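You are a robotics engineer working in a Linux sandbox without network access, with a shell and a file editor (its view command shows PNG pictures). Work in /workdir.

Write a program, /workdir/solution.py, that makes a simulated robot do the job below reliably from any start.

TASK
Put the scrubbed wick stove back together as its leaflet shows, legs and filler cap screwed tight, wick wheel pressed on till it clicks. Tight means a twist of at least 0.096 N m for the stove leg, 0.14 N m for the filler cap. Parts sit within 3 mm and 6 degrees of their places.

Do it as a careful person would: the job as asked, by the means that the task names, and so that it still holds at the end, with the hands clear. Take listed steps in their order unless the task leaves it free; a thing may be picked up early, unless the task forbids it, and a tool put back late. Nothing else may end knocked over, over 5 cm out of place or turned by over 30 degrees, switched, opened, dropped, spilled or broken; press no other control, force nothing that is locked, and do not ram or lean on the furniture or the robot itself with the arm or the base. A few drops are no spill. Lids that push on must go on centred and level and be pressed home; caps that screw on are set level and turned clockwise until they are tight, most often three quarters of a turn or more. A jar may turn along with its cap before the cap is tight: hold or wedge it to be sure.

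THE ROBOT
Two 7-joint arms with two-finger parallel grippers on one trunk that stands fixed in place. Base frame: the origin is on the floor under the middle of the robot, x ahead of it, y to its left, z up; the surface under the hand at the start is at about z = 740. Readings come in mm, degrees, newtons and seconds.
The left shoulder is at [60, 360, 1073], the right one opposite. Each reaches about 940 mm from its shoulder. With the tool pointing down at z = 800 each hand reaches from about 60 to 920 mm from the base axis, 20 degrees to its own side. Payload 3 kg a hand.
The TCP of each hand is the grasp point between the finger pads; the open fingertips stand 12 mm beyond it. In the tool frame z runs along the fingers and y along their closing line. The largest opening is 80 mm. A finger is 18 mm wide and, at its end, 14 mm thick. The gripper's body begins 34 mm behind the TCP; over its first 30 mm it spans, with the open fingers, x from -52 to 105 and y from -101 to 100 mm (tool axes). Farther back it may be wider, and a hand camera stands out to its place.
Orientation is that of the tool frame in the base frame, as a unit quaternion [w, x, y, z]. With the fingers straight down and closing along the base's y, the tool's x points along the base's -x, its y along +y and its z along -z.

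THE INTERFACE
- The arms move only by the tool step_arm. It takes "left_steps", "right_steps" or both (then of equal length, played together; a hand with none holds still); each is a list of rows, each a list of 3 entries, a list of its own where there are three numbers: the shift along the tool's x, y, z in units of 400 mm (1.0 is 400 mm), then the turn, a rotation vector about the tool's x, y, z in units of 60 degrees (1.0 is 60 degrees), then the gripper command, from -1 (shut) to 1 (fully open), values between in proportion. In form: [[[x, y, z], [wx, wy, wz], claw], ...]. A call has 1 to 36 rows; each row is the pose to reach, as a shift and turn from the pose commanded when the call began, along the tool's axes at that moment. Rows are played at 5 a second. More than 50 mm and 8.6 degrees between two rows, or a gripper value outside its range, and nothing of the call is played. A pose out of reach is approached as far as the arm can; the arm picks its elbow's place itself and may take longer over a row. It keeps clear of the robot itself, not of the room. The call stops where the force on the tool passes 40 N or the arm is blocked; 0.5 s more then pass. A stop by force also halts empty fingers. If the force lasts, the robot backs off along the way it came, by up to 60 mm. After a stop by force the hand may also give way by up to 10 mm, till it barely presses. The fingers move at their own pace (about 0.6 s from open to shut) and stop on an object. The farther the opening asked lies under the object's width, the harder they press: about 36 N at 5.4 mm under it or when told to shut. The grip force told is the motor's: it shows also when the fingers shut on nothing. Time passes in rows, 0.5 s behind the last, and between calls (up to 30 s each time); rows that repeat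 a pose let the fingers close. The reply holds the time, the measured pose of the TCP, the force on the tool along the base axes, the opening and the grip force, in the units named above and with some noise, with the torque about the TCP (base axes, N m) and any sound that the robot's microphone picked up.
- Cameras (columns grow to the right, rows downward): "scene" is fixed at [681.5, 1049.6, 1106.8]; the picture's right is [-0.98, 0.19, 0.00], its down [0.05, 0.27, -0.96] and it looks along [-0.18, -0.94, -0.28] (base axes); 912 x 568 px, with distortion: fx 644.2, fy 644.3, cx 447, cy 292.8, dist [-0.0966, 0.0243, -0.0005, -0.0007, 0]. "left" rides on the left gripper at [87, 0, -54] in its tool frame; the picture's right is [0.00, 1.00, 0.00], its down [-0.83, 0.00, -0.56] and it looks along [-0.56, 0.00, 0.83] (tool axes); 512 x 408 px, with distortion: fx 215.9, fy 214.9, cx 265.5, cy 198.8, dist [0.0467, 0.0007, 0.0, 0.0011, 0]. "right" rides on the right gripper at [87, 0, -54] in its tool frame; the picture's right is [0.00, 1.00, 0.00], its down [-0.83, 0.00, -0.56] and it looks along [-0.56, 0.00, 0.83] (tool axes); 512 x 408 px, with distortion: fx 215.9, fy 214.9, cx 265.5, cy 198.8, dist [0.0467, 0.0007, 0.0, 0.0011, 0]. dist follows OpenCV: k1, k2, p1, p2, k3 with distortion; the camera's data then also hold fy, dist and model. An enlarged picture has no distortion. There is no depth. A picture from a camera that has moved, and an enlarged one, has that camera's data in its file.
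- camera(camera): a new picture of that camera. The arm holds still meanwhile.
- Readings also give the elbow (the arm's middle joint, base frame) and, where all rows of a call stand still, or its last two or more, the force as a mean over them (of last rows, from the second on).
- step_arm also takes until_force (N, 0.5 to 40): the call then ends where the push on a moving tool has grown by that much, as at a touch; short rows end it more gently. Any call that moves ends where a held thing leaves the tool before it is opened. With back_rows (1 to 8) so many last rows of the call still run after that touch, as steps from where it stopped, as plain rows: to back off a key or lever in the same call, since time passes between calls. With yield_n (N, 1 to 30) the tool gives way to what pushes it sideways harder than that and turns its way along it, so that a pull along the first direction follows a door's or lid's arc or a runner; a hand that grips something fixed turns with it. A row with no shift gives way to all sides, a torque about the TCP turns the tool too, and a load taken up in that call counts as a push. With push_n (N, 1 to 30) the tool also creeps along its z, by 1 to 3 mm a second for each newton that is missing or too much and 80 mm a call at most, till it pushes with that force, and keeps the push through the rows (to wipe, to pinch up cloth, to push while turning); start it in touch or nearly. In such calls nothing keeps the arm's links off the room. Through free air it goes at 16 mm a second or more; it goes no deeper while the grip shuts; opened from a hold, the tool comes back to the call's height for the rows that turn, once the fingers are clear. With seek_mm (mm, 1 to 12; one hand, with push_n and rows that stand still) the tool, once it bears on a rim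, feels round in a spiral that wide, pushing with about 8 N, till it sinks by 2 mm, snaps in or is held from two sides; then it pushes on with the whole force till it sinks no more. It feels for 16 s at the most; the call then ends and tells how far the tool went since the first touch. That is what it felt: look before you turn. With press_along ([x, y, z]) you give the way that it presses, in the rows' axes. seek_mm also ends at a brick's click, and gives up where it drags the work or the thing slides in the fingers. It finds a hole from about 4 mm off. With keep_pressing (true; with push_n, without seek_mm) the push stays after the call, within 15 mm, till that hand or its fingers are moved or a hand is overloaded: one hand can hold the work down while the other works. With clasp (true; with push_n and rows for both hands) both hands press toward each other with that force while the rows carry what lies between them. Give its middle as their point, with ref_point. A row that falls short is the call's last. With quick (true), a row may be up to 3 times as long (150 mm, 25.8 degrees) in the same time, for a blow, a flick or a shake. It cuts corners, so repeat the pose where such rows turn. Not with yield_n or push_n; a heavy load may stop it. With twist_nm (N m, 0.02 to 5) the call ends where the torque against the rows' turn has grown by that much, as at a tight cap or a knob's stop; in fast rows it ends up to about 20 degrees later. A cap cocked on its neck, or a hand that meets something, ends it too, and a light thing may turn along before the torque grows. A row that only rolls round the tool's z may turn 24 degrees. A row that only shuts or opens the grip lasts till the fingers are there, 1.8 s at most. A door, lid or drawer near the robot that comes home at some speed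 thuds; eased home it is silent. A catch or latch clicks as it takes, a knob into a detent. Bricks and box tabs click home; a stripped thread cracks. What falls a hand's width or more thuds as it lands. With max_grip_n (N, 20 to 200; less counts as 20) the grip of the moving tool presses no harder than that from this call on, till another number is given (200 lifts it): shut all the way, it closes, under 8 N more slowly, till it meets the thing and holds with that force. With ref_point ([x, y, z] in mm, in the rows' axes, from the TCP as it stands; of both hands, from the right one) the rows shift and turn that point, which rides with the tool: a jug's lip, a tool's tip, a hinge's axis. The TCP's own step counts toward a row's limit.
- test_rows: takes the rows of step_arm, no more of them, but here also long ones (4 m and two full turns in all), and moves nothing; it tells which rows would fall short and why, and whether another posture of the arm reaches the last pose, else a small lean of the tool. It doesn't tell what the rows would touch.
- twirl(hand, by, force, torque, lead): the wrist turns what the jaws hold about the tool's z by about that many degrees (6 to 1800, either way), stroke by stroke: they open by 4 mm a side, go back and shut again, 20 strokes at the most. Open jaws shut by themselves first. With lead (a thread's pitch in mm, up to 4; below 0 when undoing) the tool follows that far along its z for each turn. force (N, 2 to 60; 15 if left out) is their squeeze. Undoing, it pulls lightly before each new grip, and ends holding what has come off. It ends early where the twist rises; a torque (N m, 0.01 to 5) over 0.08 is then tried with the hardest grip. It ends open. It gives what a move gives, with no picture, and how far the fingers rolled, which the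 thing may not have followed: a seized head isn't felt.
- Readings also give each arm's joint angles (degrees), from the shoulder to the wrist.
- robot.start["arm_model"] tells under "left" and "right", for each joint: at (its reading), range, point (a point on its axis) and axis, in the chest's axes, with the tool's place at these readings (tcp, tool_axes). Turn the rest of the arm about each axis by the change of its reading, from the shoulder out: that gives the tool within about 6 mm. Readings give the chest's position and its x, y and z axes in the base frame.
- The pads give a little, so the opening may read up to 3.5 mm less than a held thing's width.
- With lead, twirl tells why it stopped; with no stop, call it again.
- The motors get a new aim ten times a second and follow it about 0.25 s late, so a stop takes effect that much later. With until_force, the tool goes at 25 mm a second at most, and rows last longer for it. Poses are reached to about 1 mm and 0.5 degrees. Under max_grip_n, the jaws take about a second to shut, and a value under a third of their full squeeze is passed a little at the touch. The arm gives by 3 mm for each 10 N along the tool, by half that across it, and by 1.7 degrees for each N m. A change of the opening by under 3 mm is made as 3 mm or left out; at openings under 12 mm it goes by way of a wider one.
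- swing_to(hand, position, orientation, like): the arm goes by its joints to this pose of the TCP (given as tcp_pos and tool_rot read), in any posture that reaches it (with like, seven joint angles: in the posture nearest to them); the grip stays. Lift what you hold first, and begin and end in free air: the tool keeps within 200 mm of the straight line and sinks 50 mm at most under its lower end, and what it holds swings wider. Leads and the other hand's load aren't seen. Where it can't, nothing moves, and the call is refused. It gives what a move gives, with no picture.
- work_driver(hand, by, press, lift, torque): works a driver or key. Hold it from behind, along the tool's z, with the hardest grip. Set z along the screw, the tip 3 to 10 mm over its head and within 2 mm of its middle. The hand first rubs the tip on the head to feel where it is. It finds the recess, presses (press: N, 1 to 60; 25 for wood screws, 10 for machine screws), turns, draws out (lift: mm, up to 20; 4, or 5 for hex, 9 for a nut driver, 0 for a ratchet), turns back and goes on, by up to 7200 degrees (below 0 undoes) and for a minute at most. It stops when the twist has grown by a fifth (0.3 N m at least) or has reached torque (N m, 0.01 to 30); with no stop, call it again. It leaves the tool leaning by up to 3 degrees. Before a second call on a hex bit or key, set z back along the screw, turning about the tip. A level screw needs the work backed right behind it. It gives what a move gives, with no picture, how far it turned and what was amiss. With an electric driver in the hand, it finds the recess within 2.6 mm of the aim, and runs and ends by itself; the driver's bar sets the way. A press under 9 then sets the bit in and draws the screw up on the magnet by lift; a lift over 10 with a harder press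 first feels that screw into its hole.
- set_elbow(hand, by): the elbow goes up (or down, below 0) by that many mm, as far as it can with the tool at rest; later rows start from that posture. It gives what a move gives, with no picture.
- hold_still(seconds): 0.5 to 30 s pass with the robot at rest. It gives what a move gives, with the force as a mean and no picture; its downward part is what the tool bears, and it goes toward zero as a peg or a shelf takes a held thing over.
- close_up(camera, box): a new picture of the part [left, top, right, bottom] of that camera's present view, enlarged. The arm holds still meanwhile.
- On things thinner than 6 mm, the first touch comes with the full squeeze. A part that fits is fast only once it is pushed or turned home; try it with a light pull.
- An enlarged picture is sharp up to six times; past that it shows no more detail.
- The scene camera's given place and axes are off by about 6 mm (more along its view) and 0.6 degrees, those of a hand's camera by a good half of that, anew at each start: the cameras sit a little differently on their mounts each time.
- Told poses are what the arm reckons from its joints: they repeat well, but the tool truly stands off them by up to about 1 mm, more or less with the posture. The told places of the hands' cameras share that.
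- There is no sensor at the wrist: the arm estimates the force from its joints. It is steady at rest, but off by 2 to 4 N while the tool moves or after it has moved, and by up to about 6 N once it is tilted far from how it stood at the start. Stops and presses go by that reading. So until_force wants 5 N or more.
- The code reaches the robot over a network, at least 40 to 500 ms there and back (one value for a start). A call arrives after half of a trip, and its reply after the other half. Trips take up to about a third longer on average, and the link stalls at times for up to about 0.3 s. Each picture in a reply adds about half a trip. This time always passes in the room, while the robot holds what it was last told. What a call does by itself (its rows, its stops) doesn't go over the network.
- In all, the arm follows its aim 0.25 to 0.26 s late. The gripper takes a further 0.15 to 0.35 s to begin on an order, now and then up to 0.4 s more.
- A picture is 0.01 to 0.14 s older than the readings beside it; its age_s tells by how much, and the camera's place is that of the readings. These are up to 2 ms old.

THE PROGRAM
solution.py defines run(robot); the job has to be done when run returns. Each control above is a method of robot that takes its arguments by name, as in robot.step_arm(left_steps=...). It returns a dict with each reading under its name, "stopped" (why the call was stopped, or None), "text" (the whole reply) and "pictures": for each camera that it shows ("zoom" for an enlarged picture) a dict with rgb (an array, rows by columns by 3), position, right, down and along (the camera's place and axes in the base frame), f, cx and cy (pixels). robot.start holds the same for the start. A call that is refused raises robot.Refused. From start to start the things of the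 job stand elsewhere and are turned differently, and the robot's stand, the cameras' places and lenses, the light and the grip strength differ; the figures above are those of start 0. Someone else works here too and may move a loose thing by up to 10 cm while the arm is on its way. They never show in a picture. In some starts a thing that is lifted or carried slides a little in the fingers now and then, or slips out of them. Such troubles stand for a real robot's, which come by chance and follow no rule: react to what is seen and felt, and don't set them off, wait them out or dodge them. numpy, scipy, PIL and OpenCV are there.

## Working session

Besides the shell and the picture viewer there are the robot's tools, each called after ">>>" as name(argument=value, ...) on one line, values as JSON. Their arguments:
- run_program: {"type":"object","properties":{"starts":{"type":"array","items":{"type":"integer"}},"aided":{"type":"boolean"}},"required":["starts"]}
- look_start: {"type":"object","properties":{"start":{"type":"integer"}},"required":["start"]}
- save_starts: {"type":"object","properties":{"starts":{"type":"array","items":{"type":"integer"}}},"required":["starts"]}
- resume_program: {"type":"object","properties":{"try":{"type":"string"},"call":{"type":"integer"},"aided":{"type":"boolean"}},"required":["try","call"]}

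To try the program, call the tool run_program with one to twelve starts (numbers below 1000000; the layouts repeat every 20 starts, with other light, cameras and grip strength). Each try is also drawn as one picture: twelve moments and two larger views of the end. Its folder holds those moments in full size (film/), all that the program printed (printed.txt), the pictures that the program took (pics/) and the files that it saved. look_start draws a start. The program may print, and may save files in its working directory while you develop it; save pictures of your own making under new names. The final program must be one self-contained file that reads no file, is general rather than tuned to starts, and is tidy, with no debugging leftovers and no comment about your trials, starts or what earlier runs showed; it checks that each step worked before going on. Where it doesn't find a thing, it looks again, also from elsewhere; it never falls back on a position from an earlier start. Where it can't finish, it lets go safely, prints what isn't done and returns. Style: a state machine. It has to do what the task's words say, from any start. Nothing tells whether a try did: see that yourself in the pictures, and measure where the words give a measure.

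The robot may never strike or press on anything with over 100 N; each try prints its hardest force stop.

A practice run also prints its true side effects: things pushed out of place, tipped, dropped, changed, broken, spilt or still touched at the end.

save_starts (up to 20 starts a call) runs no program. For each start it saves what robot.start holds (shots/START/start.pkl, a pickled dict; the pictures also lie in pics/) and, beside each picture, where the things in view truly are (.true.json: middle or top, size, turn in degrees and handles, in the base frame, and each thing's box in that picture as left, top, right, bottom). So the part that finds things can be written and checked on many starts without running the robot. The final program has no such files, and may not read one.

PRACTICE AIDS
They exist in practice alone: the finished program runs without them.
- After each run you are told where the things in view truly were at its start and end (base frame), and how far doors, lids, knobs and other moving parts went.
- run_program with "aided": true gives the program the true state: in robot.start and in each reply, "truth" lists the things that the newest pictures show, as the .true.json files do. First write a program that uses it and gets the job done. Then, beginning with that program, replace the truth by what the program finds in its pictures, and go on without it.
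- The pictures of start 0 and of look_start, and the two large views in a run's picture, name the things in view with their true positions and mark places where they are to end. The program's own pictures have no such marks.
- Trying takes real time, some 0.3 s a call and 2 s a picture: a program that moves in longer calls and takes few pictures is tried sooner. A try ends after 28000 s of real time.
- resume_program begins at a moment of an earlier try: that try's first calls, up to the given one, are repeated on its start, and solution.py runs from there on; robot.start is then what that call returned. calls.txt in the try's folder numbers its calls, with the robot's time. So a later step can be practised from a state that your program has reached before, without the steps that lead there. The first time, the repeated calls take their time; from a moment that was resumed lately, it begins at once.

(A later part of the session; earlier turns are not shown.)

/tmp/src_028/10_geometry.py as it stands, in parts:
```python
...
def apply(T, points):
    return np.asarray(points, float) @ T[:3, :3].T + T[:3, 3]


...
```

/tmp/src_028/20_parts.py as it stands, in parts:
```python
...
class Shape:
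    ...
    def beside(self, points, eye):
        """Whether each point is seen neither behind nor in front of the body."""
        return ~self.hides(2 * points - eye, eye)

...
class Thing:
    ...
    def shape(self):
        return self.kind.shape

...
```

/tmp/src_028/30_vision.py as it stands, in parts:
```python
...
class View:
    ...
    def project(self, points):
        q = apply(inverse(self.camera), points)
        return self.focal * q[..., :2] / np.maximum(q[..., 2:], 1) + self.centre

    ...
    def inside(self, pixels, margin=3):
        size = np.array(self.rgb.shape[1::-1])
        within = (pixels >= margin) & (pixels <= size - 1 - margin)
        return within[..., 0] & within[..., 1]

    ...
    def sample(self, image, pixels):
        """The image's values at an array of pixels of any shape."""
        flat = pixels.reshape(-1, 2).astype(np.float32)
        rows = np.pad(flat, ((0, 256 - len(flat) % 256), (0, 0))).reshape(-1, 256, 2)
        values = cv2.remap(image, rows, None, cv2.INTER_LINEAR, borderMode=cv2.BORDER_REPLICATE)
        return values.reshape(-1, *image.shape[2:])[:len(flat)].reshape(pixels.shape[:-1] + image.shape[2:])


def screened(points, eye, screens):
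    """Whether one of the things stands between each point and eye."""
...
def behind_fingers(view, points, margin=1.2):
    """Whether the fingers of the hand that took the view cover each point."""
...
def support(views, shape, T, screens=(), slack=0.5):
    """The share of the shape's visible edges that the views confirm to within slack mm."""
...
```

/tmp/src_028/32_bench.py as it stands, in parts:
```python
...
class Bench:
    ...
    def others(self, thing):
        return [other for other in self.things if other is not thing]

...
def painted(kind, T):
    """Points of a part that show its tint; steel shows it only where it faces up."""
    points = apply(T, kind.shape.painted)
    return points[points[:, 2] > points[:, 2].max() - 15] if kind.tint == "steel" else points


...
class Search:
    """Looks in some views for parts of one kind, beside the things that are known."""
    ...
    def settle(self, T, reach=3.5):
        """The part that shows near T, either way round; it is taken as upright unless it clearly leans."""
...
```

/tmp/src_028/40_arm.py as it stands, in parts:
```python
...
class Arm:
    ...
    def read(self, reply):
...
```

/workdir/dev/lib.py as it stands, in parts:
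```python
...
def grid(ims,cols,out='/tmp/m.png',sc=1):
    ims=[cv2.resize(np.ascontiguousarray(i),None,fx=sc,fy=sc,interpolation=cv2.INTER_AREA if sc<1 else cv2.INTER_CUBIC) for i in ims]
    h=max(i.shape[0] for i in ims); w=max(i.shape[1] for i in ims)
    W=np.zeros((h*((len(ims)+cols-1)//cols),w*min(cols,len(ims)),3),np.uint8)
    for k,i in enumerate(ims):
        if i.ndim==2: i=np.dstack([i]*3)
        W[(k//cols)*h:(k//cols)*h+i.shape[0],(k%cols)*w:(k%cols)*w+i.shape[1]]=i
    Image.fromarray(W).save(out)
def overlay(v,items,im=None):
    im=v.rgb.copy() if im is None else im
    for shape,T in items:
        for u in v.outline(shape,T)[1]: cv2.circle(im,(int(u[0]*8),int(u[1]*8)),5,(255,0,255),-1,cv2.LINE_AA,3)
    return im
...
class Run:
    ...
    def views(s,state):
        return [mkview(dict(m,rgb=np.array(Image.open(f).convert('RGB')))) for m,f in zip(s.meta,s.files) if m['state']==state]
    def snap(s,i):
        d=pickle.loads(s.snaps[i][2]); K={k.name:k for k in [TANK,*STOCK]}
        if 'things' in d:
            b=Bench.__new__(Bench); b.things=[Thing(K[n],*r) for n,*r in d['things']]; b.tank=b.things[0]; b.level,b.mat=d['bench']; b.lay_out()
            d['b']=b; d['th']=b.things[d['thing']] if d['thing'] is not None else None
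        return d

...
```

```bash
cd /workdir && cat src/32_bench.py
```

```text
# ---------------------------------------------------------------------------------------- bench


LEAFLET_GAP = 55        # the leaflet leans back from this far behind the mat
WALL_GAP = 195          # a wall runs this far right of the mat
SILL_GAP = 150          # and, along the mat's front half, a window sill this far
WALL_HEIGHT = 1700
DOUBT = 0.75            # the trust in a part that seems to rest in an unlikely way
CLEAR = 0.56            # the likeness from which a part counts as clearly seen
SURE = 0.7              # that at which a search looks no further
BEYOND_DOUBT = 0.86     # that at which a fit is not tried again


class Relief:
    """The height of everything on the bench, in cells of a millimetre."""

    def __init__(self, corner, heights):
        self.corner, self.heights = corner, heights

    def cells(self, points):
        return tuple(np.clip(points[..., k] - self.corner[k] + 0.5, 0, self.heights.shape[k] - 1).astype(int)
                     for k in (0, 1))

    def under(self, points):
        return self.heights[self.cells(points)]

    def with_things(self, things):
        heights = self.heights.copy()
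        for thing in things:
            points = apply(thing.pose, thing.shape.surface)
            np.maximum.at(heights, self.cells(points), points[:, 2].astype(np.float32))
        return Relief(self.corner, heights)

    def widened(self, *margins):
        """A relief with a layer for each margin, in which everything is wider by that much."""
        brushes = [disc(margin) if margin < 12 else np.ones((2 * margin + 1,) * 2) for margin in margins]
        return Relief(self.corner, np.dstack([cv2.dilate(self.heights, brush) for brush in brushes]))

    def gaps(self, points, poses):
        """For each pose and layer, how high above the relief the lowest of the points stays."""
        return np.array([(placed_points[:, 2:] - self.under(placed_points).reshape(len(points), -1)).min(0)
                         for T in poses for placed_points in [apply(T, points)]])

    def resting(self, shape, T, shifts):
        """The level shifts of T, each given the height that sets the shape down on the relief."""
        hull, rise = apply(T, shape.hull), np.full(len(shifts), -np.inf)
        for points in np.array_split(hull, len(hull) // 12):
            rise = np.maximum(rise, (self.under(points[:, None] + shifts) - points[:, 2:]).max(0))
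        return np.column_stack([shifts[:, :2], rise])


class Stove:
    """The tank and what is seated on it, as one shape in the tank's frame."""

    middle = EZ * TANK_TOP

    def __init__(self, tank, things):
        self.parts = [Thing(thing.kind, inverse(tank.pose) @ thing.pose) for thing in things if thing.seated]

    def edges(self, eye):
        points, tangents = [], []
        for part in self.parts:
            own, along = part.shape.edges(apply(inverse(part.pose), eye))
            points.append(apply(part.pose, own))
            tangents.append(along @ part.pose[:3, :3].T)
        points, tangents = np.vstack(points), np.vstack(tangents)
        seen = ~screened(points, eye, self.parts)
        return points[seen], tangents[seen]


class Bench:
    """The table with its mat, the tank, and the things as they were last seen."""

    def __init__(self, tank, views):
        self.tank = Thing(TANK, tank, seated=True)
        self.things = [self.tank]
        self.level = tank[2, 3]
        corner, size = np.round(tank[:2, 3]) - (350, 750), (900, 1500)
        votes = sum(np.prod(plan_view(view, view.mask("white"), self.level, corner, size, 2), 0) for view in views)
        pale = cv2.morphologyEx(np.uint8(cv2.resize(votes, size[::-1]) > 0.9), cv2.MORPH_OPEN, np.ones((21, 21)))
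        pale |= Relief(corner, np.zeros(size, np.float32)).with_things(self.things).heights > 0
        labels = ndimage.label(pale)[0]
        counts = [(labels == labels[350, 750]).sum(axis) for axis in (1, 0)]
        self.mat = corner + np.transpose([np.flatnonzero(count > 0.3 * count.max())[[0, -1]] for count in counts])
        self.lay_out()

    def lay_out(self):
        """The ground that things rest on, and the room that the hands keep out of."""
        corner = self.mat[0] - 300
        (front, right), (back, left) = (self.mat - corner).astype(int)
        heights = np.full((back + 300, left + 300), self.level - MAT_THICKNESS, np.float32)
        heights[front:back + 1, right:left + 1] = self.level
        self.ground = Relief(corner, cv2.erode(heights, np.ones((9, 9))))
        rows, columns = np.indices(heights.shape, np.float32)
        leaflet = np.clip(1.7 * (rows - back - LEAFLET_GAP), 0, 280)
        wall = columns < right - np.where(rows < (front + back) / 2 + 20, SILL_GAP, WALL_GAP)
        self.room = Relief(corner, np.float32(np.where(wall, WALL_HEIGHT, heights + leaflet)))

    def others(self, thing):
        return [other for other in self.things if other is not thing]

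    def unaccounted(self):
        """The kinds of part of which not all have been clearly seen."""
        clear = [thing.kind for thing in self.things if thing.seated or thing.likeness > CLEAR]
        return [kind for kind, count in STOCK.items() if kind is not SOCKET and clear.count(kind) < count]

    def unknown_height(self):
        """How high something may stand where nothing is known to be."""
        return max([0] + [kind.shape.height for kind in self.unaccounted()])

    def holding(self, things):
        """The bench as it would be with these things on it."""
        bench = copy(self)
        bench.things = list(things)
        return bench

    def spots(self, step):
        """A grid over the mat and the table around it."""
        return grid_over(*(self.mat + [(-70, -165), (60, 190)]), step)

    def track_stove(self, views, screens, reach=0):
        """Moves the stove to where the views show it, up to reach mm away; returns whether they do."""
        stove = Stove(self.tank, self.things)

        def attempt(T):
            T = fit(views, stove, T, (1.5, 1.5, 1, 0, 0, 0.5), 2.5, screens=screens)
            return support(views, stove, T, screens, 1.0), raised(T, self.level - T[2, 3])

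        share, best = attempt(self.tank.pose)
        if reach and share < 0.7:
            view = min(views, key=lambda view: np.linalg.norm(view.project(self.tank.middle) - view.centre))
            starts = [self.tank.pose @ spin(yaw) for yaw in np.linspace(-reach, reach, 9) / 4]
            T, _ = max((slide(view, stove, T, reach, screens) for T in starts), key=lambda hit: hit[1])
            moved = attempt(fit(views, stove, T, (6, 6, 0, 0, 0, 4), 2 + reach / 25, screens=screens))
            if moved[0] > share + 0.12:
                share, best = moved
        if share < 0.45:
            return False
        for thing, part in zip([thing for thing in self.things if thing.seated], stove.parts):
            thing.pose = best @ part.pose
        return True

    def anchor(self, view, screens):
        """Corrects the place of a view by the stove, so that it measures from there."""
        T = fit([view], Stove(self.tank, self.things), self.tank.pose, (1, 1, 1, 0, 0, 0), 1.5, screens=screens)
        view.tool = self.tank.pose @ inverse(T) @ view.tool

    def lift_sunken(self):
        """Sets the loose things on the ground that far views have placed a little into it."""
        for thing in self.things:
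            gap = self.ground.gaps(thing.shape.hull, [thing.pose])[0, 0]
            if -4 < gap < 0 and not thing.seated:
                thing.pose = raised(thing.pose, -gap)

    def grounded(self, views, thing):
        """The pose of a thing with the depth that follows from its resting on the ground, if it does."""
        gap = self.ground.gaps(thing.shape.hull, [thing.pose])[0, 0]
        if abs(gap) > 3:
            return thing.pose
        resting = raised(thing.pose, -gap)
        return fit(views, thing.shape, resting, (2, 2, 0, 0, 0, 0), 2, pose(thing.middle), self.others(thing))


def grid_over(low, high, step):
    x, y = np.meshgrid(np.arange(low[0], high[0], step), np.arange(low[1], high[1], step))
    return np.column_stack([x.ravel(), y.ravel(), np.zeros(x.size)])


def turns_at(kind, tilt):
    """The orientations to try for a kind of part that rests at a tilt."""
    shape = kind.shape
    sweep = max(shape.height / 2, shape.radius) * np.sin(np.radians(tilt))
    count = max(sweep * (2.2 if shape.radius < 10 else 1.2), 8) if sweep > 1 else 1
    headings = np.linspace(0, 360, int(count), endpoint=False)
    return [spin(angle) @ pose(turn=EY * tilt) for angle in headings]


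def painted(kind, T):
    """Points of a part that show its tint; steel shows it only where it faces up."""
    points = apply(T, kind.shape.painted)
    return points[points[:, 2] > points[:, 2].max() - 15] if kind.tint == "steel" else points


def best_two(scores):
    """The mean of the two best views' scores."""
    return np.sort(scores, 0)[-2:].mean(0)


def contrast_merit(view, shape, T, shifts):
    """How well the outline lies on the picture's edges, for each shift of T."""
    merit = np.zeros(len(shifts))
    tiles = shifts[:, :2] // 100 @ (1, 1000)
    for tile in np.unique(tiles):
        chosen = tiles == tile
        there = pose(shifts[chosen].mean(0)) @ T
        own, _, normals = view.outline(shape, there)
        if len(own) >= 20:
            keep = np.linspace(0, len(own) - 1, 48).astype(int)
            pixels = view.project(apply(T, own[keep]) + shifts[chosen, None])
            across = normals[keep] * max(1.5, 1.2 * view.pixels_per_mm(there[:3, 3]))
            contrast = view.sample(view.smooth, pixels + across) - view.sample(view.smooth, pixels - across)
            merit[chosen] = np.sqrt(np.minimum(np.linalg.norm(contrast, axis=2) / 50, 1)).mean(1)
    return merit


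class Search:
    """Looks in some views for parts of one kind, beside the things that are known."""

    def __init__(self, views, kind, bench, known):
        self.views, self.kind, self.shape, self.known = views, kind, kind.shape, known
        self.ground, self.relief = bench.ground, bench.ground.with_things(known)
        self.props = self.relief.widened(6)
        self.masks = [view.unclaimed(kind.tint, known) for view in views]

    def find(self, spots, count, hints=()):
        """The parts that show at the hinted poses or at the spots, the best first."""
        found = distinct([self.settle(T) for T in hints])
        for rank, tilt in enumerate(self.kind.tilts):
            sure = [thing for thing in found if thing.likeness > SURE]
            if len(sure) >= count and (hints or rank > (self.shape.radius < 20)):
                break
            self.masks = [view.unclaimed(self.kind.tint, self.known + sure[:count - 1]) for view in self.views]
            tried = []
            for T in self.guesses(tilt, spots):
                middle = apply(T, self.shape.middle)
                axes = [axis for at, axis in tried if np.linalg.norm(at - middle) < max(self.shape.radius, 15)]
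                if len(axes) < 3 and all(angle_between(axis, T[:3, 2]) > 15 for axis in axes):
                    tried.append((middle, T[:3, 2]))
                    thing = self.settle(T)
                    thing.likeness *= DOUBT if self.perched(thing) else 1
                    found = distinct(found + [thing])
                    if len(tried) > 2 * max(count - len(sure), 0) + 2:
                        break
        return found

    def guesses(self, tilt, spots):
        """Poses at which a part would rest on the relief and match the views, the likeliest first."""
        kind, shape = self.kind, self.shape
        turns = [placed(T, -painted(kind, T).mean(0)) for T in turns_at(kind, tilt)]
        centres = spots + EZ * (self.relief.under(spots) - apply(turns[0], shape.hull)[:, 2].min())[:, None]
        span = np.linalg.norm(painted(kind, turns[0]), axis=1).min() + 6
        near = []
        for view, mask in zip(self.views, self.masks):
            gap, at = cv2.distanceTransform(np.uint8(mask == 0), cv2.DIST_L2, 3), view.project(centres)
            near.append((view.sample(gap, at) < span * view.pixels_per_mm(centres.mean(0))) & view.inside(at, 0))
        likely = best_two(near) >= (0.5 if kind.wick else 1)
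        wicks = [view.mask("wick") if kind.wick else None for view in self.views]
        found = []
        for T in turns:
            shifts = self.relief.resting(shape, T, spots[likely])
            merit = np.zeros((len(self.views), len(shifts)))
            for row, view, mask, shown in zip(merit, self.views, self.masks, np.array(near)[:, likely]):
                at = view.project(painted(kind, T) + shifts[shown, None])
                row[shown] = (view.sample(mask, at) * view.inside(at)).mean(1)
            merit *= np.where(shifts[:, 2] > self.ground.resting(shape, T, shifts)[:, 2] + 5, DOUBT ** 2, 1)
            colour = best_two(merit)
            keep = np.argsort(-colour)[:min(6000 // len(turns) + 100, (colour > 0.25).sum())]
            merit, shifts = np.sqrt(merit[:, keep]), shifts[keep]
            for row, view, wick in zip(merit, self.views, wicks):
                row[row > 0] *= contrast_merit(view, shape, T, shifts[row > 0])
                if kind.wick:
                    row *= 0.3 + 0.7 * view.sample(wick, view.project(apply(T, EZ * kind.wick) + shifts))
            found += [(value, T, shift) for value, shift in zip(best_two(merit), shifts)]
        return (pose(shift) @ T for _, T, shift in sorted(found, key=lambda entry: -entry[0]))

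    def settle(self, T, reach=3.5):
        """The part that shows near T, either way round; it is taken as upright unless it clearly leans."""
        starts = [(T, 10)]
        if T[2, 2] > 0.97:
            starts.append((turned(T, swing(T[:3, 2], EZ), apply(T, self.shape.points.mean(0))), 0))
        if abs(T[2, 2]) < 0.5 or 180 in self.kind.tilts:
            starts.append((T @ turned(np.eye(4), EX * 180, self.shape.painted.mean(0)), 10))
        things = []
        for start, lean in starts:
            T = self.refine(start, lean, reach)
            trust = (0.9 if lean and start[2, 2] > 0.9 else 1) * (DOUBT if self.toppling(T) or self.sunk(T) else 1)
            things.append(Thing(self.kind, T, trust * self.likeness(T)))
        return max(things, key=lambda thing: thing.likeness)

    def polish(self, thing):
        """The best that fits make of a part from starts that are scattered round it."""
        scatter = np.random.default_rng(0)
        for _ in range(40):
            if thing.likeness > BEYOND_DOUBT:
                break
            start = pose(scatter.normal(0, (3, 3, 0.5))) @ turned(thing.pose, EZ * scatter.normal(0, 2), thing.middle)
            thing = max(thing, self.settle(start, 2.5), key=lambda seen: seen.likeness)
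        return thing

    def refine(self, T, lean, reach):
        """Fits a part that is near T, letting it lean by about so many degrees."""
        shape, period = self.shape, self.kind.period
        shares = [view.inside(view.project(painted(self.kind, T))).mean() for view in self.views]
        views = [self.views[k] for k in np.argsort(shares)[-4:] if shares[k] > 0]
        across = unit(np.cross(EZ, T[:3, 2] + 1e-3 * EX))
        frame = pose(apply(T, shape.middle), EZ * heading(across))
        turns = (lean / 3, 0, lean) if abs(T[2, 2]) < 0.1 else (lean, lean, 2 * lean * abs(T[:2, 2]).max())
        T = fit(views, shape, T, (6, 6, 2.5 if lean else 1.5, *turns), reach, frame, self.known)
        if period:
            yaws = np.arange(-period / 2, period / 2, 2.5)
            T = max((T @ spin(yaw) for yaw in yaws), key=lambda T: support(views, shape, T, self.known, 1.0))
            T = fit(views, shape, T, (3, 3, 1.5, lean, lean, 3), 2.5, screens=self.known)
        return T

    def likeness(self, T):
        """How well the views confirm a part by its edges, its colour and its standing out, from 0 to 1."""
        kind, shape, scores = self.kind, self.shape, []
        points = painted(kind, T)
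        for view, mask in zip(self.views, self.masks):
            pixels = view.project(points)
            seen = view.inside(pixels) & ~screened(points, view.eye, self.known) & ~behind_fingers(view, points)
            if seen.mean() > 0.3:
                halo = view.project(apply(T, shape.halo[shape.beside(shape.halo, apply(inverse(T), view.eye))]))
                wick = view.sample(view.mask("wick"), view.project(apply(T, [EZ * kind.wick])))[0] if kind.wick else 1
                scores.append((support([view], shape, T, self.known, 0.9), view.sample(mask, pixels[seen]).mean(),
                               wick, view.sample(mask, halo).sum() / max(len(halo), 1)))
        if not scores:
            return 0.0
        edges, colour, wick, halo = np.transpose(scores)
        hue = (colour.max() + best_two(colour)) / 2 * (0.3 + 0.7 * wick.mean()) * min(1.2 - halo.mean(), 1)
        return float(edges.mean() * np.sqrt(hue) * (1 if len(scores) >= min(2, len(self.views)) else 0.6))

    def perched(self, thing):
        """Whether a part seems to lie on or in another."""
        return self.ground.gaps(self.shape.hull, [thing.pose])[0, 0] > 6 or any(
            np.linalg.norm((thing.middle - other.middle)[:2]) < other.shape.radius - self.shape.radius
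            for other in self.known if other.kind is not SOCKET)

    def sunk(self, T):
        """Whether a part at T would reach into the ground."""
        return self.ground.gaps(self.shape.hull, [T])[0, 0] < -6

    def toppling(self, T):
        """Whether a slender part at T would have nothing under one of its halves."""
        if self.shape.height < 4 * self.shape.radius or abs(T[2, 2]) > 0.8:
            return False
        points = apply(T, self.shape.surface[::5])
        borne = self.shape.surface[::5, 2][points[:, 2] < self.props.under(points)[:, 0] + 4] / self.shape.height
        return not ((borne < 0.55).any() and (borne > 0.45).any())


def distinct(things):
    """The best of the things, without those that overlap a better one."""
    kept, cores = [], np.zeros((0, 3))
    for thing in sorted(things, key=lambda thing: -thing.likeness):
        core = apply(thing.pose, np.outer(np.linspace(0.1, 0.9, 7), 2 * thing.shape.middle))
        if (np.linalg.norm(core[:, None] - cores, axis=2) > 1.7 * thing.shape.radius).all():
            kept.append(thing)
            cores = np.vstack([cores, core])
    return kept
```

```bash
cd /workdir && ls -l --time-style=full-iso runs/029_start*/log.txt | awk '{print $7,$9}' | cut -c1-8,19-; tail -qn1 runs/029_start*/log.txt | tr '\n' ';'; nproc; cat > /tmp/v.py <<'EOF'
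exec(open('/workdir/dev/lib.py').read())
R=Run('029_start509'); ims=[]
for i in (71,77,114,96):
    d=R.snap(i); b,th=d['b'],d['th']; V=R.views(i)
    S=Search(V,th.kind,b,b.others(th)); best=S.settle(th.pose)
    print(i,th.middle,best.middle,best.tilt,'like %.2f'%best.likeness)
    T=best.pose; kind,shape=th.kind,th.shape; points=painted(kind,T)
    for view,mask in zip(V,S.masks):
        pixels=view.project(points); seen=view.inside(pixels)&~screened(points,view.eye,S.known)&~behind_fingers(view,points)
        halo=view.project(apply(T,shape.halo[shape.beside(shape.halo,apply(inverse(T),view.eye))]))
        print('   seen %.2f support %.2f colour %.2f halo %.2f'%(seen.mean(),support([view],shape,T,S.known,.9),view.sample(mask,pixels[seen]).mean(),view.sample(mask,halo).sum()/max(len(halo),1)),view.white,np.median(view.sample(view.smooth,pixels[seen]),0))
        im=view.rgb.copy(); m=np.dstack([np.uint8(np.clip(mask,0,1)*255)]*3)
        ims+=[im,overlay(view,[(shape,T)],m)]
grid(ims,4,sc=0.7)
EOF
python /tmp/v.py; grep -n "def mask" -B2 -A32 src/30_vision.py; grep -n "def white_of" -A10 src/30_vision.py; grep -n "^LEG\b" -A4 src/20_parts.py; grep -n "TINTS" -A12 src/30_vision.py | head -30
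```

```text
23:01:50 runs/029_start403/log.txt
23:00:40 runs/029_start419/log.txt
22:46:50 runs/029_start500/log.txt
22:46:49 runs/029_start502/log.txt
22:52:26 runs/029_start503/log.txt
23:00:01 runs/029_start504/log.txt
22:49:26 runs/029_start506/log.txt
23:10:21 runs/029_start507/log.txt
23:34:51 runs/029_start509/log.txt
22:49:04 runs/029_start510/log.txt
22:54:14 runs/029_start511/log.txt
22:57:48 runs/029_start519/log.txt
END 2090.1 4846;END 2036.7 4750;END 1610.5 3921;END 1746.9 3920;END 1873.9 4279;END 1805.0 4734;END 1645.6 4047;END 2511.8 5302;END 2740.4 6824;END 1845.3 4030;END 2005.4 4336;END 1953.0 4581;2
71 [445.47 399.77 822.82] [444.74 400.26 822.47] 0.00011636718690822801 like 0.41
   seen 1.00 support 0.94 colour 0.11 halo 0.00 [167.07 161.79 145.38] [120.59 115.16 106.3 ]
   seen 1.00 support 0.94 colour 0.22 halo 0.00 [167.07 161.79 145.38] [99.41 96.99 90.34]
77 [660.    46.   823.24] [660.37  46.79 821.96] 0.00017737134658315422 like 0.41
   seen 1.00 support 0.91 colour 0.16 halo 0.00 [167.07 161.79 145.38] [ 99.93 100.34  90.92]
   seen 1.00 support 0.98 colour 0.20 halo 0.00 [167.07 161.79 145.38] [119.54 115.05 109.5 ]
114 [660.36  46.91 822.74] [660.32  46.4  822.46] 0.00016832987005917872 like 0.36
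   seen 1.00 support 0.87 colour 0.10 halo 0.00 [167.07 161.79 145.38] [109.18 104.45  94.79]
   seen 1.00 support 0.86 colour 0.20 halo 0.00 [167.07 161.79 145.38] [94.67 93.11 85.96]
96 [445.13 299.09 822.74] [444.66 299.9  822.39] 0.00011943985118600294 like 0.70
   seen 1.00 support 0.86 colour 0.45 halo 0.00 [167.07 161.79 145.38] [104.81 103.41  96.22]
   seen 1.00 support 0.92 colour 0.67 halo 0.00 [167.07 161.79 145.38] [107.8  106.93 101.1 ]
73-        return cv2.morphologyEx(patches, cv2.MORPH_OPEN, disc(radius))
74-
75:    def mask(self, tint):
76-        if tint not in self.masks:
77-            balanced = self.smooth / self.white
78-            balanced = balanced / np.percentile(balanced.max(2), 80) + 0.025
79-            red, green, blue = np.moveaxis(balanced, 2, 0)
80-            traits = [np.log(red / blue), np.log(green ** 2 / (red * blue)), balanced.max(2)]
81-            if tint == "brass":     # shaded wood leans the same way, but less and over wide areas
82-                traits[1] -= np.clip(ndimage.grey_opening(cv2.blur(traits[1], (5, 5)), 15), 0, 0.35)
83-            if tint == "glossy":    # black with bluish highlights
84-                traits[2] -= 3 * np.clip(-traits[0] - 0.02, 0, 0.1)
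85-            inside = [(low <= trait) & (trait <= high) for trait, (low, high) in zip(traits, TINTS[tint])]
86-            self.masks[tint] = np.all(inside, 0) | (self.dotted() if tint == "grey" else False)
87-        return np.float32(self.masks[tint])
88-
89-    def unclaimed(self, tint, things):
90-        """The mask of a tint, without the pixels that known things of a like tint cover."""
91-        mask = self.mask(tint)
92-        for thing in things:
93-            if thing.kind.tint in [tint, *MISTAKEN.get(tint, [])]:
94-                pixels = self.project(apply(thing.pose, thing.shape.surface))
95-                free = np.ones_like(mask)
96-                columns, rows = np.round(pixels[self.inside(pixels, 0)]).astype(int).T
97-                free[rows, columns] = 0
98-                mask *= cv2.erode(free, np.ones((2 * int(min(self.pixels_per_mm(thing.middle), 12)) + 3,) * 2))
99-        return mask
100-
101-    def sample(self, image, pixels):
102-        """The image's values at an array of pixels of any shape."""
103-        flat = pixels.reshape(-1, 2).astype(np.float32)
104-        rows = np.pad(flat, ((0, 256 - len(flat) % 256), (0, 0))).reshape(-1, 256, 2)
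105-        values = cv2.remap(image, rows, None, cv2.INTER_LINEAR, borderMode=cv2.BORDER_REPLICATE)
106-        return values.reshape(-1, *image.shape[2:])[:len(flat)].reshape(pixels.shape[:-1] + image.shape[2:])
107-
123:def white_of(views):
124-    """The colour of the mat, which is the palest large thing in the views."""
125-    colours = np.vstack([view.smooth.reshape(-1, 3) for view in views])
126-    paleness = colours.min(1)
127-    low, high = np.percentile(paleness, (72, 92))
128-    return np.median(colours[(low <= paleness) & (paleness <= high)], 0)
129-
130-
131-def finger_boxes(opening):
132-    """Opposite corners of the boxes that make up the two fingers, in the tool frame."""
133-    layers = [(9, 0, 14, -7, 12), (9.5, 6, 19, -13, -7), (10, 10, 23, -19, -13), (10.5, 11, 26, -34, -19)]
161:LEG = Kind("leg", "steel", Shape(
162-    tubes=[(0, 0, 0, 94, 0, 8), (0, 0, 94, 135, 0, 8.9), (0, 0, 135, 142, 0, 3.95), (0, 0, 142, 146, 0, 2.6)],
163-    rings=[(0, 0, 135, 8.2), (0, 0, 135, 3.95), (0, 0, 146, 2.5)], bevels=[(0, 8)],
164-    walls=[(3, 45, 8), (48, 88, 8), (97, 133, 8.9), (136, 141, 3.95)],
165-    paint=[(135, 6), (139, 1.5), (142, 1.5), (144, 1.5)] + [(z, 0) for z in range(5, 120, 6)]),
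6:TINTS = {"blue": ((-9, -0.5), (-0.4, 0.4), (0.1, 9)), "red": ((0.5, 9), (-9, -0.4), (0.15, 9)),
7-         "brass": ((0.3, 9), (0.17, 9), (0.25, 9)), "green": ((-9, 0.25), (0.25, 9), (0.05, 9)),
8-         "black": ((-0.4, 0.4), (-0.3, 0.25), (0, 0.42)), "steel": ((-0.35, -0.06), (-0.2, 0.1), (0.5, 9)),
9-         "grey": ((-0.05, 0.25), (-0.1, 0.12), (0.1, 0.68)), "white": ((-0.08, 0.14), (-0.1, 0.12), (0.6, 9)),
10-         "wick": ((-0.15, 0.22), (-0.15, 0.2), (0.45, 9)), "glossy": ((-0.4, 0.4), (-0.3, 0.25), (-9, 0.42))}
11-MISTAKEN = {"black": ["grey"], "grey": ["black", "glossy"], "glossy": ["black", "grey", "steel"]}
12-
13-
14-def disc(radius):
15-    return cv2.getStructuringElement(cv2.MORPH_ELLIPSE, (2 * radius + 1,) * 2)
16-
17-
18-class View:
--
85:            inside = [(low <= trait) & (trait <= high) for trait, (low, high) in zip(traits, TINTS[tint])]
86-            self.masks[tint] = np.all(inside, 0) | (self.dotted() if tint == "grey" else False)
87-        return np.float32(self.masks[tint])
88-
89-    def unclaimed(self, tint, things):
90-        """The mask of a tint, without the pixels that known things of a like tint cover."""
91-        mask = self.mask(tint)
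92-        for thing in things:
93-            if thing.kind.tint in [tint, *MISTAKEN.get(tint, [])]:
94-                pixels = self.project(apply(thing.pose, thing.shape.surface))
95-                free = np.ones_like(mask)
96-                columns, rows = np.round(pixels[self.inside(pixels, 0)]).astype(int).T
97-                free[rows, columns] = 0
```

View /tmp/m.png

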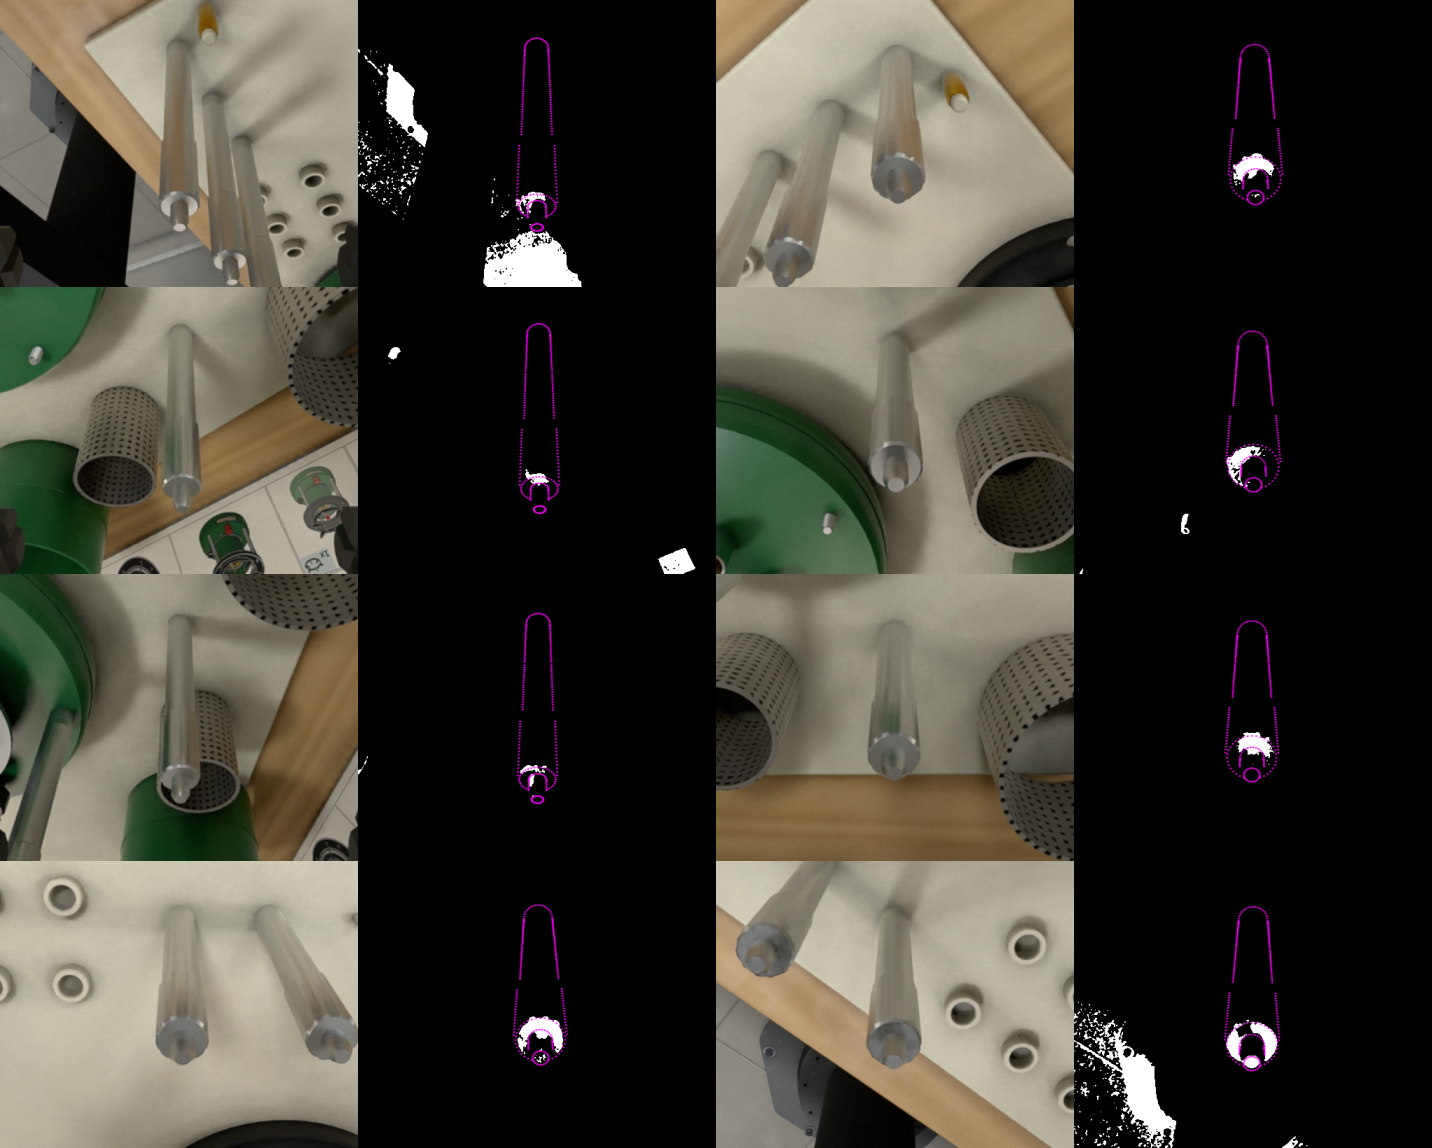

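```bash
cd /workdir && for r in 029_start403 029_start507; do echo == $r; grep -n '!!!!' runs/$r/log.txt | cut -c1-100; grep -B9 -A1 '!!!!' runs/$r/log.txt | grep -v set_elbow | cut -c1-190; grep "home False\|tilt [89][0-9]\|tilt 1[0-9][0-9]" runs/$r/log.txt | cut -c1-120; done; sed -n 150,200p src/20_parts.py
```

```text
== 029_start403
242:  !!!! the jaws shut to 10.2 mm on the wick holder
464:  !!!! no way to take the flame spreader
    #414 test_rows right hand would fall short: row 23, 24, 25, 26 (row 23: joint 2, 7 at its end (1 is at the shoulder); short by 3.0 mm and 43.0 degrees; another postu
    #415 test_rows right hand would fall short: row 21 (row 21: joint 2, 7 at its end (1 is at the shoulder); short by 47.0 mm and 0.0 degrees; another posture of the ar
    #418 swing_to {'hand': 'right', 'position': [448.5, -474.9, 1278.1], 'orientation': [-0.0, -0.0, 1.0, 0.0], 'like': [-15.25, -25.95, -0.99, 114.51, -0.25, 91.61, -16.25]} p[448.2, -475.3
    #420 test_rows right hand would fall short: row 19, 20, 21, 22, 23, 24 (row 19: joint 2, 7 at its end (1 is at the shoulder); short by 6.0 mm and 46.0 degrees; anoth
    #424 test_rows right hand would fall short: row 19, 20, 21, 22, 23, 24 (row 19: joint 2, 7 at its end (1 is at the shoulder); short by 7.0 mm and 40.0 degrees; anoth
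    #428 test_rows right hand would fall short: row 28, 29, 30, 31, 32, 33 (row 28: joint 2, 7 at its end (1 is at the shoulder); short by 3.0 mm and 45.0 degrees; anoth
    left cost 15.2 yaw -60>60 lean 1>0 home False -> PICK
[86] #429 t917 r2505 PICK wick holder
  !!!! the jaws shut to 10.2 mm on the wick holder
[87] #436 t940 r2524 RECOVER wick holder
--
    #731 test_rows right hand would fall short: row 15, 16, 17, 18, 19 (row 15: joint 2, 7 at its end (1 is at the shoulder); short by 0.0 mm and 93.0 degrees; another p
    #732 test_rows right hand would fall short: row 14, 15, 16, 17, 18, 19 (row 14: joint 2, 7 at its end (1 is at the shoulder); short by 1.0 mm and 99.0 degrees; anoth
    #733 test_rows right hand would fall short: row 15, 16, 17, 18, 19, 20, 21, 22 (row 15: joint 7 at its end (1 is at the shoulder); short by 1.0 mm and 95.0 degrees; 
    #734 test_rows right hand would fall short: row 14, 15, 16, 17, 18, 19, 20, 21, 22 (row 14: joint 7 at its end (1 is at the shoulder); short by 1.0 mm and 101.0 degr
    #735 test_rows right hand would fall short: row 19, 20, 21, 22, 23, 24, 25, 26 (row 19: joint 7 at its end (1 is at the shoulder); short by 2.0 mm and 107.0 degrees;
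    #736 test_rows right hand would fall short: row 19, 20, 21, 22, 23, 24, 25 (row 19: joint 7 at its end (1 is at the shoulder); short by 4.0 mm and 113.0 degrees; ano
    #737 test_rows right hand would fall short: row 18, 19, 20, 21, 22, 23, 24, 25, 26, 27 (row 18: joint 7 at its end (1 is at the shoulder); short by 3.0 mm and 115.0 
    #738 test_rows right hand would fall short: row 14, 15, 16, 17, 18, 19, 20, 21, 22 (row 14: joint 7 at its end (1 is at the shoulder); short by 1.0 mm and 100.0 degr
    #739 test_rows right hand would fall short: row 15, 16, 17, 18, 19, 20, 21, 22, 23 (row 15: joint 7 at its end (1 is at the shoulder); short by 1.0 mm and 94.0 degre
  !!!! no way to take the flame spreader
[159] #739 t1832 r4497 RECOVER flame spreader
    right cost 17.1 yaw 86>20 lean 6>15 home False -> PICK
    at [323.85 217.06 746.33] by [ 7.33 -0.21 -0.06] tilt 89.3 like 0.82 17s
    at [323.76 218.13 746.26] by [-0.1   1.07 -0.07] tilt 89.5 like 0.83 21s
    right cost 17.4 yaw 4>60 lean 15>15 home False -> PICK
    at [599.83 264.22 756.27] by [-1.17 -2.78 -0.35] tilt 90.6 like 0.94 12s
    left cost 15.2 yaw -60>60 lean 1>0 home False -> PICK
    at [603.93 260.98 756.46] by [ 0.07 -0.09  0.16] tilt 91.5 like 0.92 16s
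== 029_start507
257:  !!!! the jaws shut to 10.9 mm on the wick holder
270:  !!!! the wick holder has moved
294:  !!!! the jaws shut to 10.5 mm on the wick holder
    #395 test_rows right hand would fall short: row 28, 29, 30, 31, 32, 33 (row 28: joint 2, 7 at its end (1 is at the shoulder); short by 4.0 mm and 40.0 degrees; anoth
    #396 test_rows right hand would fall short: row 26, 27, 28, 29, 30, 31 (row 26: joint 2, 7 at its end (1 is at the shoulder); short by 4.0 mm and 40.0 degrees; anoth
    #397 test_rows right hand would fall short: row 25, 26, 27, 28, 29, 30 (row 25: joint 2, 7 at its end (1 is at the shoulder); short by 4.0 mm and 39.0 degrees; anoth
    #398 test_rows right hand would fall short: row 24, 25, 26, 27 (row 24: joint 2, 7 at its end (1 is at the shoulder); short by 4.0 mm and 39.0 degrees; another postu
    #399 test_rows right hand would fall short: row 23, 24, 25, 26, 27, 28 (row 23: joint 2, 7 at its end (1 is at the shoulder); short by 4.0 mm and 39.0 degrees; anoth
    #400 test_rows right hand would fall short: row 21, 22, 23, 24, 25, 26 (row 21: joint 2, 7 at its end (1 is at the shoulder); short by 5.0 mm and 42.0 degrees; anoth
    #404 test_rows right hand would fall short: row 21, 22, 23 (row 21: joint 2, 7 at its end (1 is at the shoulder); short by 5.0 mm and 1.0 degrees; another posture of
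    right cost 13.4 yaw 0>120 lean 0>0 home False -> PICK
[94] #406 t987 r2301 PICK wick holder
  !!!! the jaws shut to 10.9 mm on the wick holder
[95] #413 t1032 r2329 RECOVER wick holder
--
    stove True [0.1  0.02] yaw 0.75 support 0.85
    p plate [627, 353, 757] 0 l0.90; jacket [731, -189, 798] 0 l0.76; t stand [716, -432, 766] 0 l0.89;  trough [475, -256, 762] 0 l0.92;  sleeve [704, 48, 786] 0 l0.77;  sleeve [698, -61, 7
[97] #444 t1088 r2504 CHOOSE 
[98] #445 t1124 r2534 LOCATE wick holder
    at [ 552.35 -371.46  755.91] by [ 0.77  0.42 -0.03] tilt 89.6 like 0.88 13s
[99] #449 t1132 r2547 PLAN wick holder
    #454 test_rows right hand would fall short: row 10, 11, 12, 13, 14 (row 10: joint 2, 7 at its end (1 is at the shoulder); short by 2.0 mm and 34.0 degrees; another p
    right cost 13.2 yaw 81>-20 lean 0>0 home False -> PICK
[100] #462 t1132 r2607 PICK wick holder
  !!!! the wick holder has moved
[101] #465 t1171 r2620 RECOVER wick holder
--
    #507 test_rows right hand would fall short: row 19, 20, 21, 22, 23, 24, 25, 26, 27, 28, 29 (row 19: joint 2, 7 at its end (1 is at the shoulder); short by 10.0 mm an
    #509 test_rows right hand would fall short: row 18, 19, 20, 21, 22, 23, 24, 25, 26, 27, 28 (row 18: joint 2, 7 at its end (1 is at the shoulder); short by 11.0 mm an
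    #512 test_rows right hand would fall short: row 29, 30, 31, 32 (row 29: joint 2, 7 at its end (1 is at the shoulder); short by 23.0 mm and 7.0 degrees; another postu
    #513 test_rows right hand would fall short: row 16, 17, 18, 19, 20, 21 (row 16: joint 5, 6 at its end (1 is at the shoulder); short by 16.0 mm and 4.0 degrees; anoth
    #515 test_rows right hand would fall short: row 17, 18 (row 17: joint 7 at its end (1 is at the shoulder); short by 3.0 mm and 87.0 degrees; another posture of the a
    #516 test_rows right hand would fall short: row 18, 19, 20 (row 18: joint 7 at its end (1 is at the shoulder); short by 4.0 mm and 78.0 degrees; another posture of t
    #517 test_rows right hand would fall short: row 14, 15, 16, 17, 18, 19, 20 (row 14: joint 2, 7 at its end (1 is at the shoulder); short by 8.0 mm and 82.0 degrees; a
    right cost 13.0 yaw -59>-20 lean 1>0 home False -> PICK
[106] #518 t1272 r2828 PICK wick holder
  !!!! the jaws shut to 10.5 mm on the wick holder
[107] #525 t1316 r2854 RECOVER wick holder
    at [365.36 147.4  745.95] by [0.4  1.06 0.06] tilt 90.7 like 0.92 16s
    left cost 12.9 yaw -37>-40 lean 0>0 home False -> PICK
    at [370.91 147.08 746.27] by [ 5.55 -0.32  0.32] tilt 92.1 like 0.81 17s
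    at [370.89 146.79 745.87] by [-0.02 -0.29 -0.41] tilt 90.3 like 0.85 17s
    right cost 15.8 yaw 0>-60 lean 0>0 home False -> PICK
    at [ 551.61 -370.95  755.92] by [ 0.61  4.05 -0.37] tilt 89.6 like 0.87 12s
    right cost 13.4 yaw 0>120 lean 0>0 home False -> PICK
    at [ 552.35 -371.46  755.91] by [ 0.77  0.42 -0.03] tilt 89.6 like 0.88 13s
    right cost 13.2 yaw 81>-20 lean 0>0 home False -> PICK
    at [ 558.29 -454.89  755.91] by [ 0.57  1.07 -0.06] tilt 90.5 like 0.87 10s
    right cost 13.0 yaw -59>-20 lean 1>0 home False -> PICK
    at [ 558.89 -456.21  755.83] by [ 0.91 -0.02 -0.5 ] tilt 90.2 like 0.93 37s
HOLDER = Kind("wick holder", "brass", Shape(
    tubes=[(0, 0, 0, 2.5, 0, 4.6), (0, 0, 2.5, 33.4, 0, 6), (0, 0, 33.4, 39, 0, 4.5), (0, 0, 39, 40, 0, 3.4)],
    rings=[(0, 0, 39, 4.5), (0, 0, 34, 4.5)], bevels=[(0, 4.6), (2.5, 6), (33.4, 6)],
    walls=[(3, 33, 6), (35, 38.5, 4.5)], paint=[(z, 3.3) for z in (8, 15, 22)]),
    Grip(12, (2.5, 33.4), (10, 17, 20, 25)), tilts=(90, 0, 75, 105), wick=37.5)
TROUGH = Kind("wick trough", "steel", Shape(
    tubes=[(0, 0, 0, 4.3, 19, 64.2), (0, 0, 0, 12.5, 51.6, 53.4), (0, 0, 0, 14, 19, 24.3),
           (0, 0, 0, 24.4, 18.9, 21.9)],
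    rings=[(0, 0, 4.3, 64.2), (0, 0, 12.5, 51.6), (0, 0, 12.5, 53.4), (0, 0, 24.4, 18.9), (0, 0, 24.4, 21.9)]
    + [(*c, 4.4, 6.9) for c in WICK_TUBES], paint=[(4.3, 47), (4.3, 60)]),
    Grip(48.6, (4.3, 20), (7,)), tilts=(0, 8, 20, 32, 45), period=60)
LEG = Kind("leg", "steel", Shape(
    tubes=[(0, 0, 0, 94, 0, 8), (0, 0, 94, 135, 0, 8.9), (0, 0, 135, 142, 0, 3.95), (0, 0, 142, 146, 0, 2.6)],
    rings=[(0, 0, 135, 8.2), (0, 0, 135, 3.95), (0, 0, 146, 2.5)], bevels=[(0, 8)],
    walls=[(3, 45, 8), (48, 88, 8), (97, 133, 8.9), (136, 141, 3.95)],
    paint=[(135, 6), (139, 1.5), (142, 1.5), (144, 1.5)] + [(z, 0) for z in range(5, 120, 6)]),
    Grip(17.9, (0, 135), (114,)), tilts=(0, 90, 80, 100, 68, 112))
NARROW_SLEEVE = Kind("narrow sleeve", "grey", sleeve_shape(26, 28.5, 70), Grip(57, (0, 70), (54, 59)),
                     tilts=(0, 18, 90, 35, 70), steady=20, spare_grip=Grip(3.4, (0, 70), (), 27), reversible=True)
WIDE_SLEEVE = Kind("wide sleeve", "grey", sleeve_shape(46.5, 49, 72), Grip(3.4, (0, 72), (57, 61), 47.3),
                   tilts=(0, 10, 22, 35, 90), steady=30, reversible=True)
JACKET = Kind("jacket", "green", sleeve_shape(56.4, 58.9, 96.3), Grip(3.2, (0, 96), (79, 84), 57.3),
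              tilts=(0, 8, 20, 32, 90), steady=30, reversible=True)
SPREADER = Kind("flame spreader", "brass", Shape(
    tubes=[(0, 0, 0, 7.6, 0, 24), (0, 0, 7.6, 10, 0, 31), (0, 0, 10, 25, 0, 7)],
    rings=[(0, 0, 7.6, 31), (0, 0, 10, 31), (0, 0, 25, 6.3)], walls=[(11, 24, 7)], paint=[(10, 14), (10, 27)]),
    Grip(14, (10, 25), (12.5,)), tilts=(0, 20, 148, 40), steady=62, spare_grip=Grip(62, (6, 12), ()))
PLATE = Kind("top plate", "black", Shape(
    tubes=[(0, 0, 0, 2.7, 61.25, 106.8), (0, 0, 0, 14.6, 104.3, 106.8), (0, 0, 0, 7, 61.25, 64)],
    rings=[(0, 0, z, 106.8) for z in (0, 14.6)] + [(0, 0, z, 61.25) for z in (0, 7)]
    + [(*c, 2.7, 4.9) for c in STUDS], paint=[(3, 67), (3, 100)]),
    Grip(46.2, (0, 12), (1,), offset=83.7), tilts=(0, 5, 15, 27, 40, 180), steady=82, period=120)
STAND = Kind("pot stand", "black", Shape(
    tubes=[(0, 0, 0, 14.6, 68, 74.5)]
    + [(*polar(r, 60 * k), 14.6, 32, 0, 3.2) for k in range(6) for r in np.linspace(43.5, 87.5, 9)],
    rings=[(0, 0, z, r) for z in (0, 14.6) for r in (68, 74.5)],
    lines=[apply(spin(60 * k), [(40, y, 32), (90, y, 32)]) for k in range(6) for y in (-3, 3)], paint=[(8, 71)]),
    Grip(50.4, (27, 32), (16,), offset=65.5, angles=range(30, 360, 60)), tilts=(0, 7, 18, 30, 42, 180), steady=75,
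    period=60, spare_grip=Grip(7, (0, 14.6), (), offset=71, angles=range(0, 360, 60)))

# What lies about at first, in the order of the search: large things, which may hide others, come first.
STOCK = {PLATE: 1, JACKET: 1, STAND: 1, TROUGH: 1, WIDE_SLEEVE: 1, NARROW_SLEEVE: 1, SPREADER: 1,
         CAP: 1, STRAINER: 1, LEG: 3, WHEEL: 1, HOLDER: 6, SOCKET: 6}


@dataclass
class Step:
    """One step of the leaflet; places are in the tank's frame."""
    kind: Kind
    height: float               # of the part's foot when it is home
    spots: list = field(default_factory=lambda: [(0, 0)])
```

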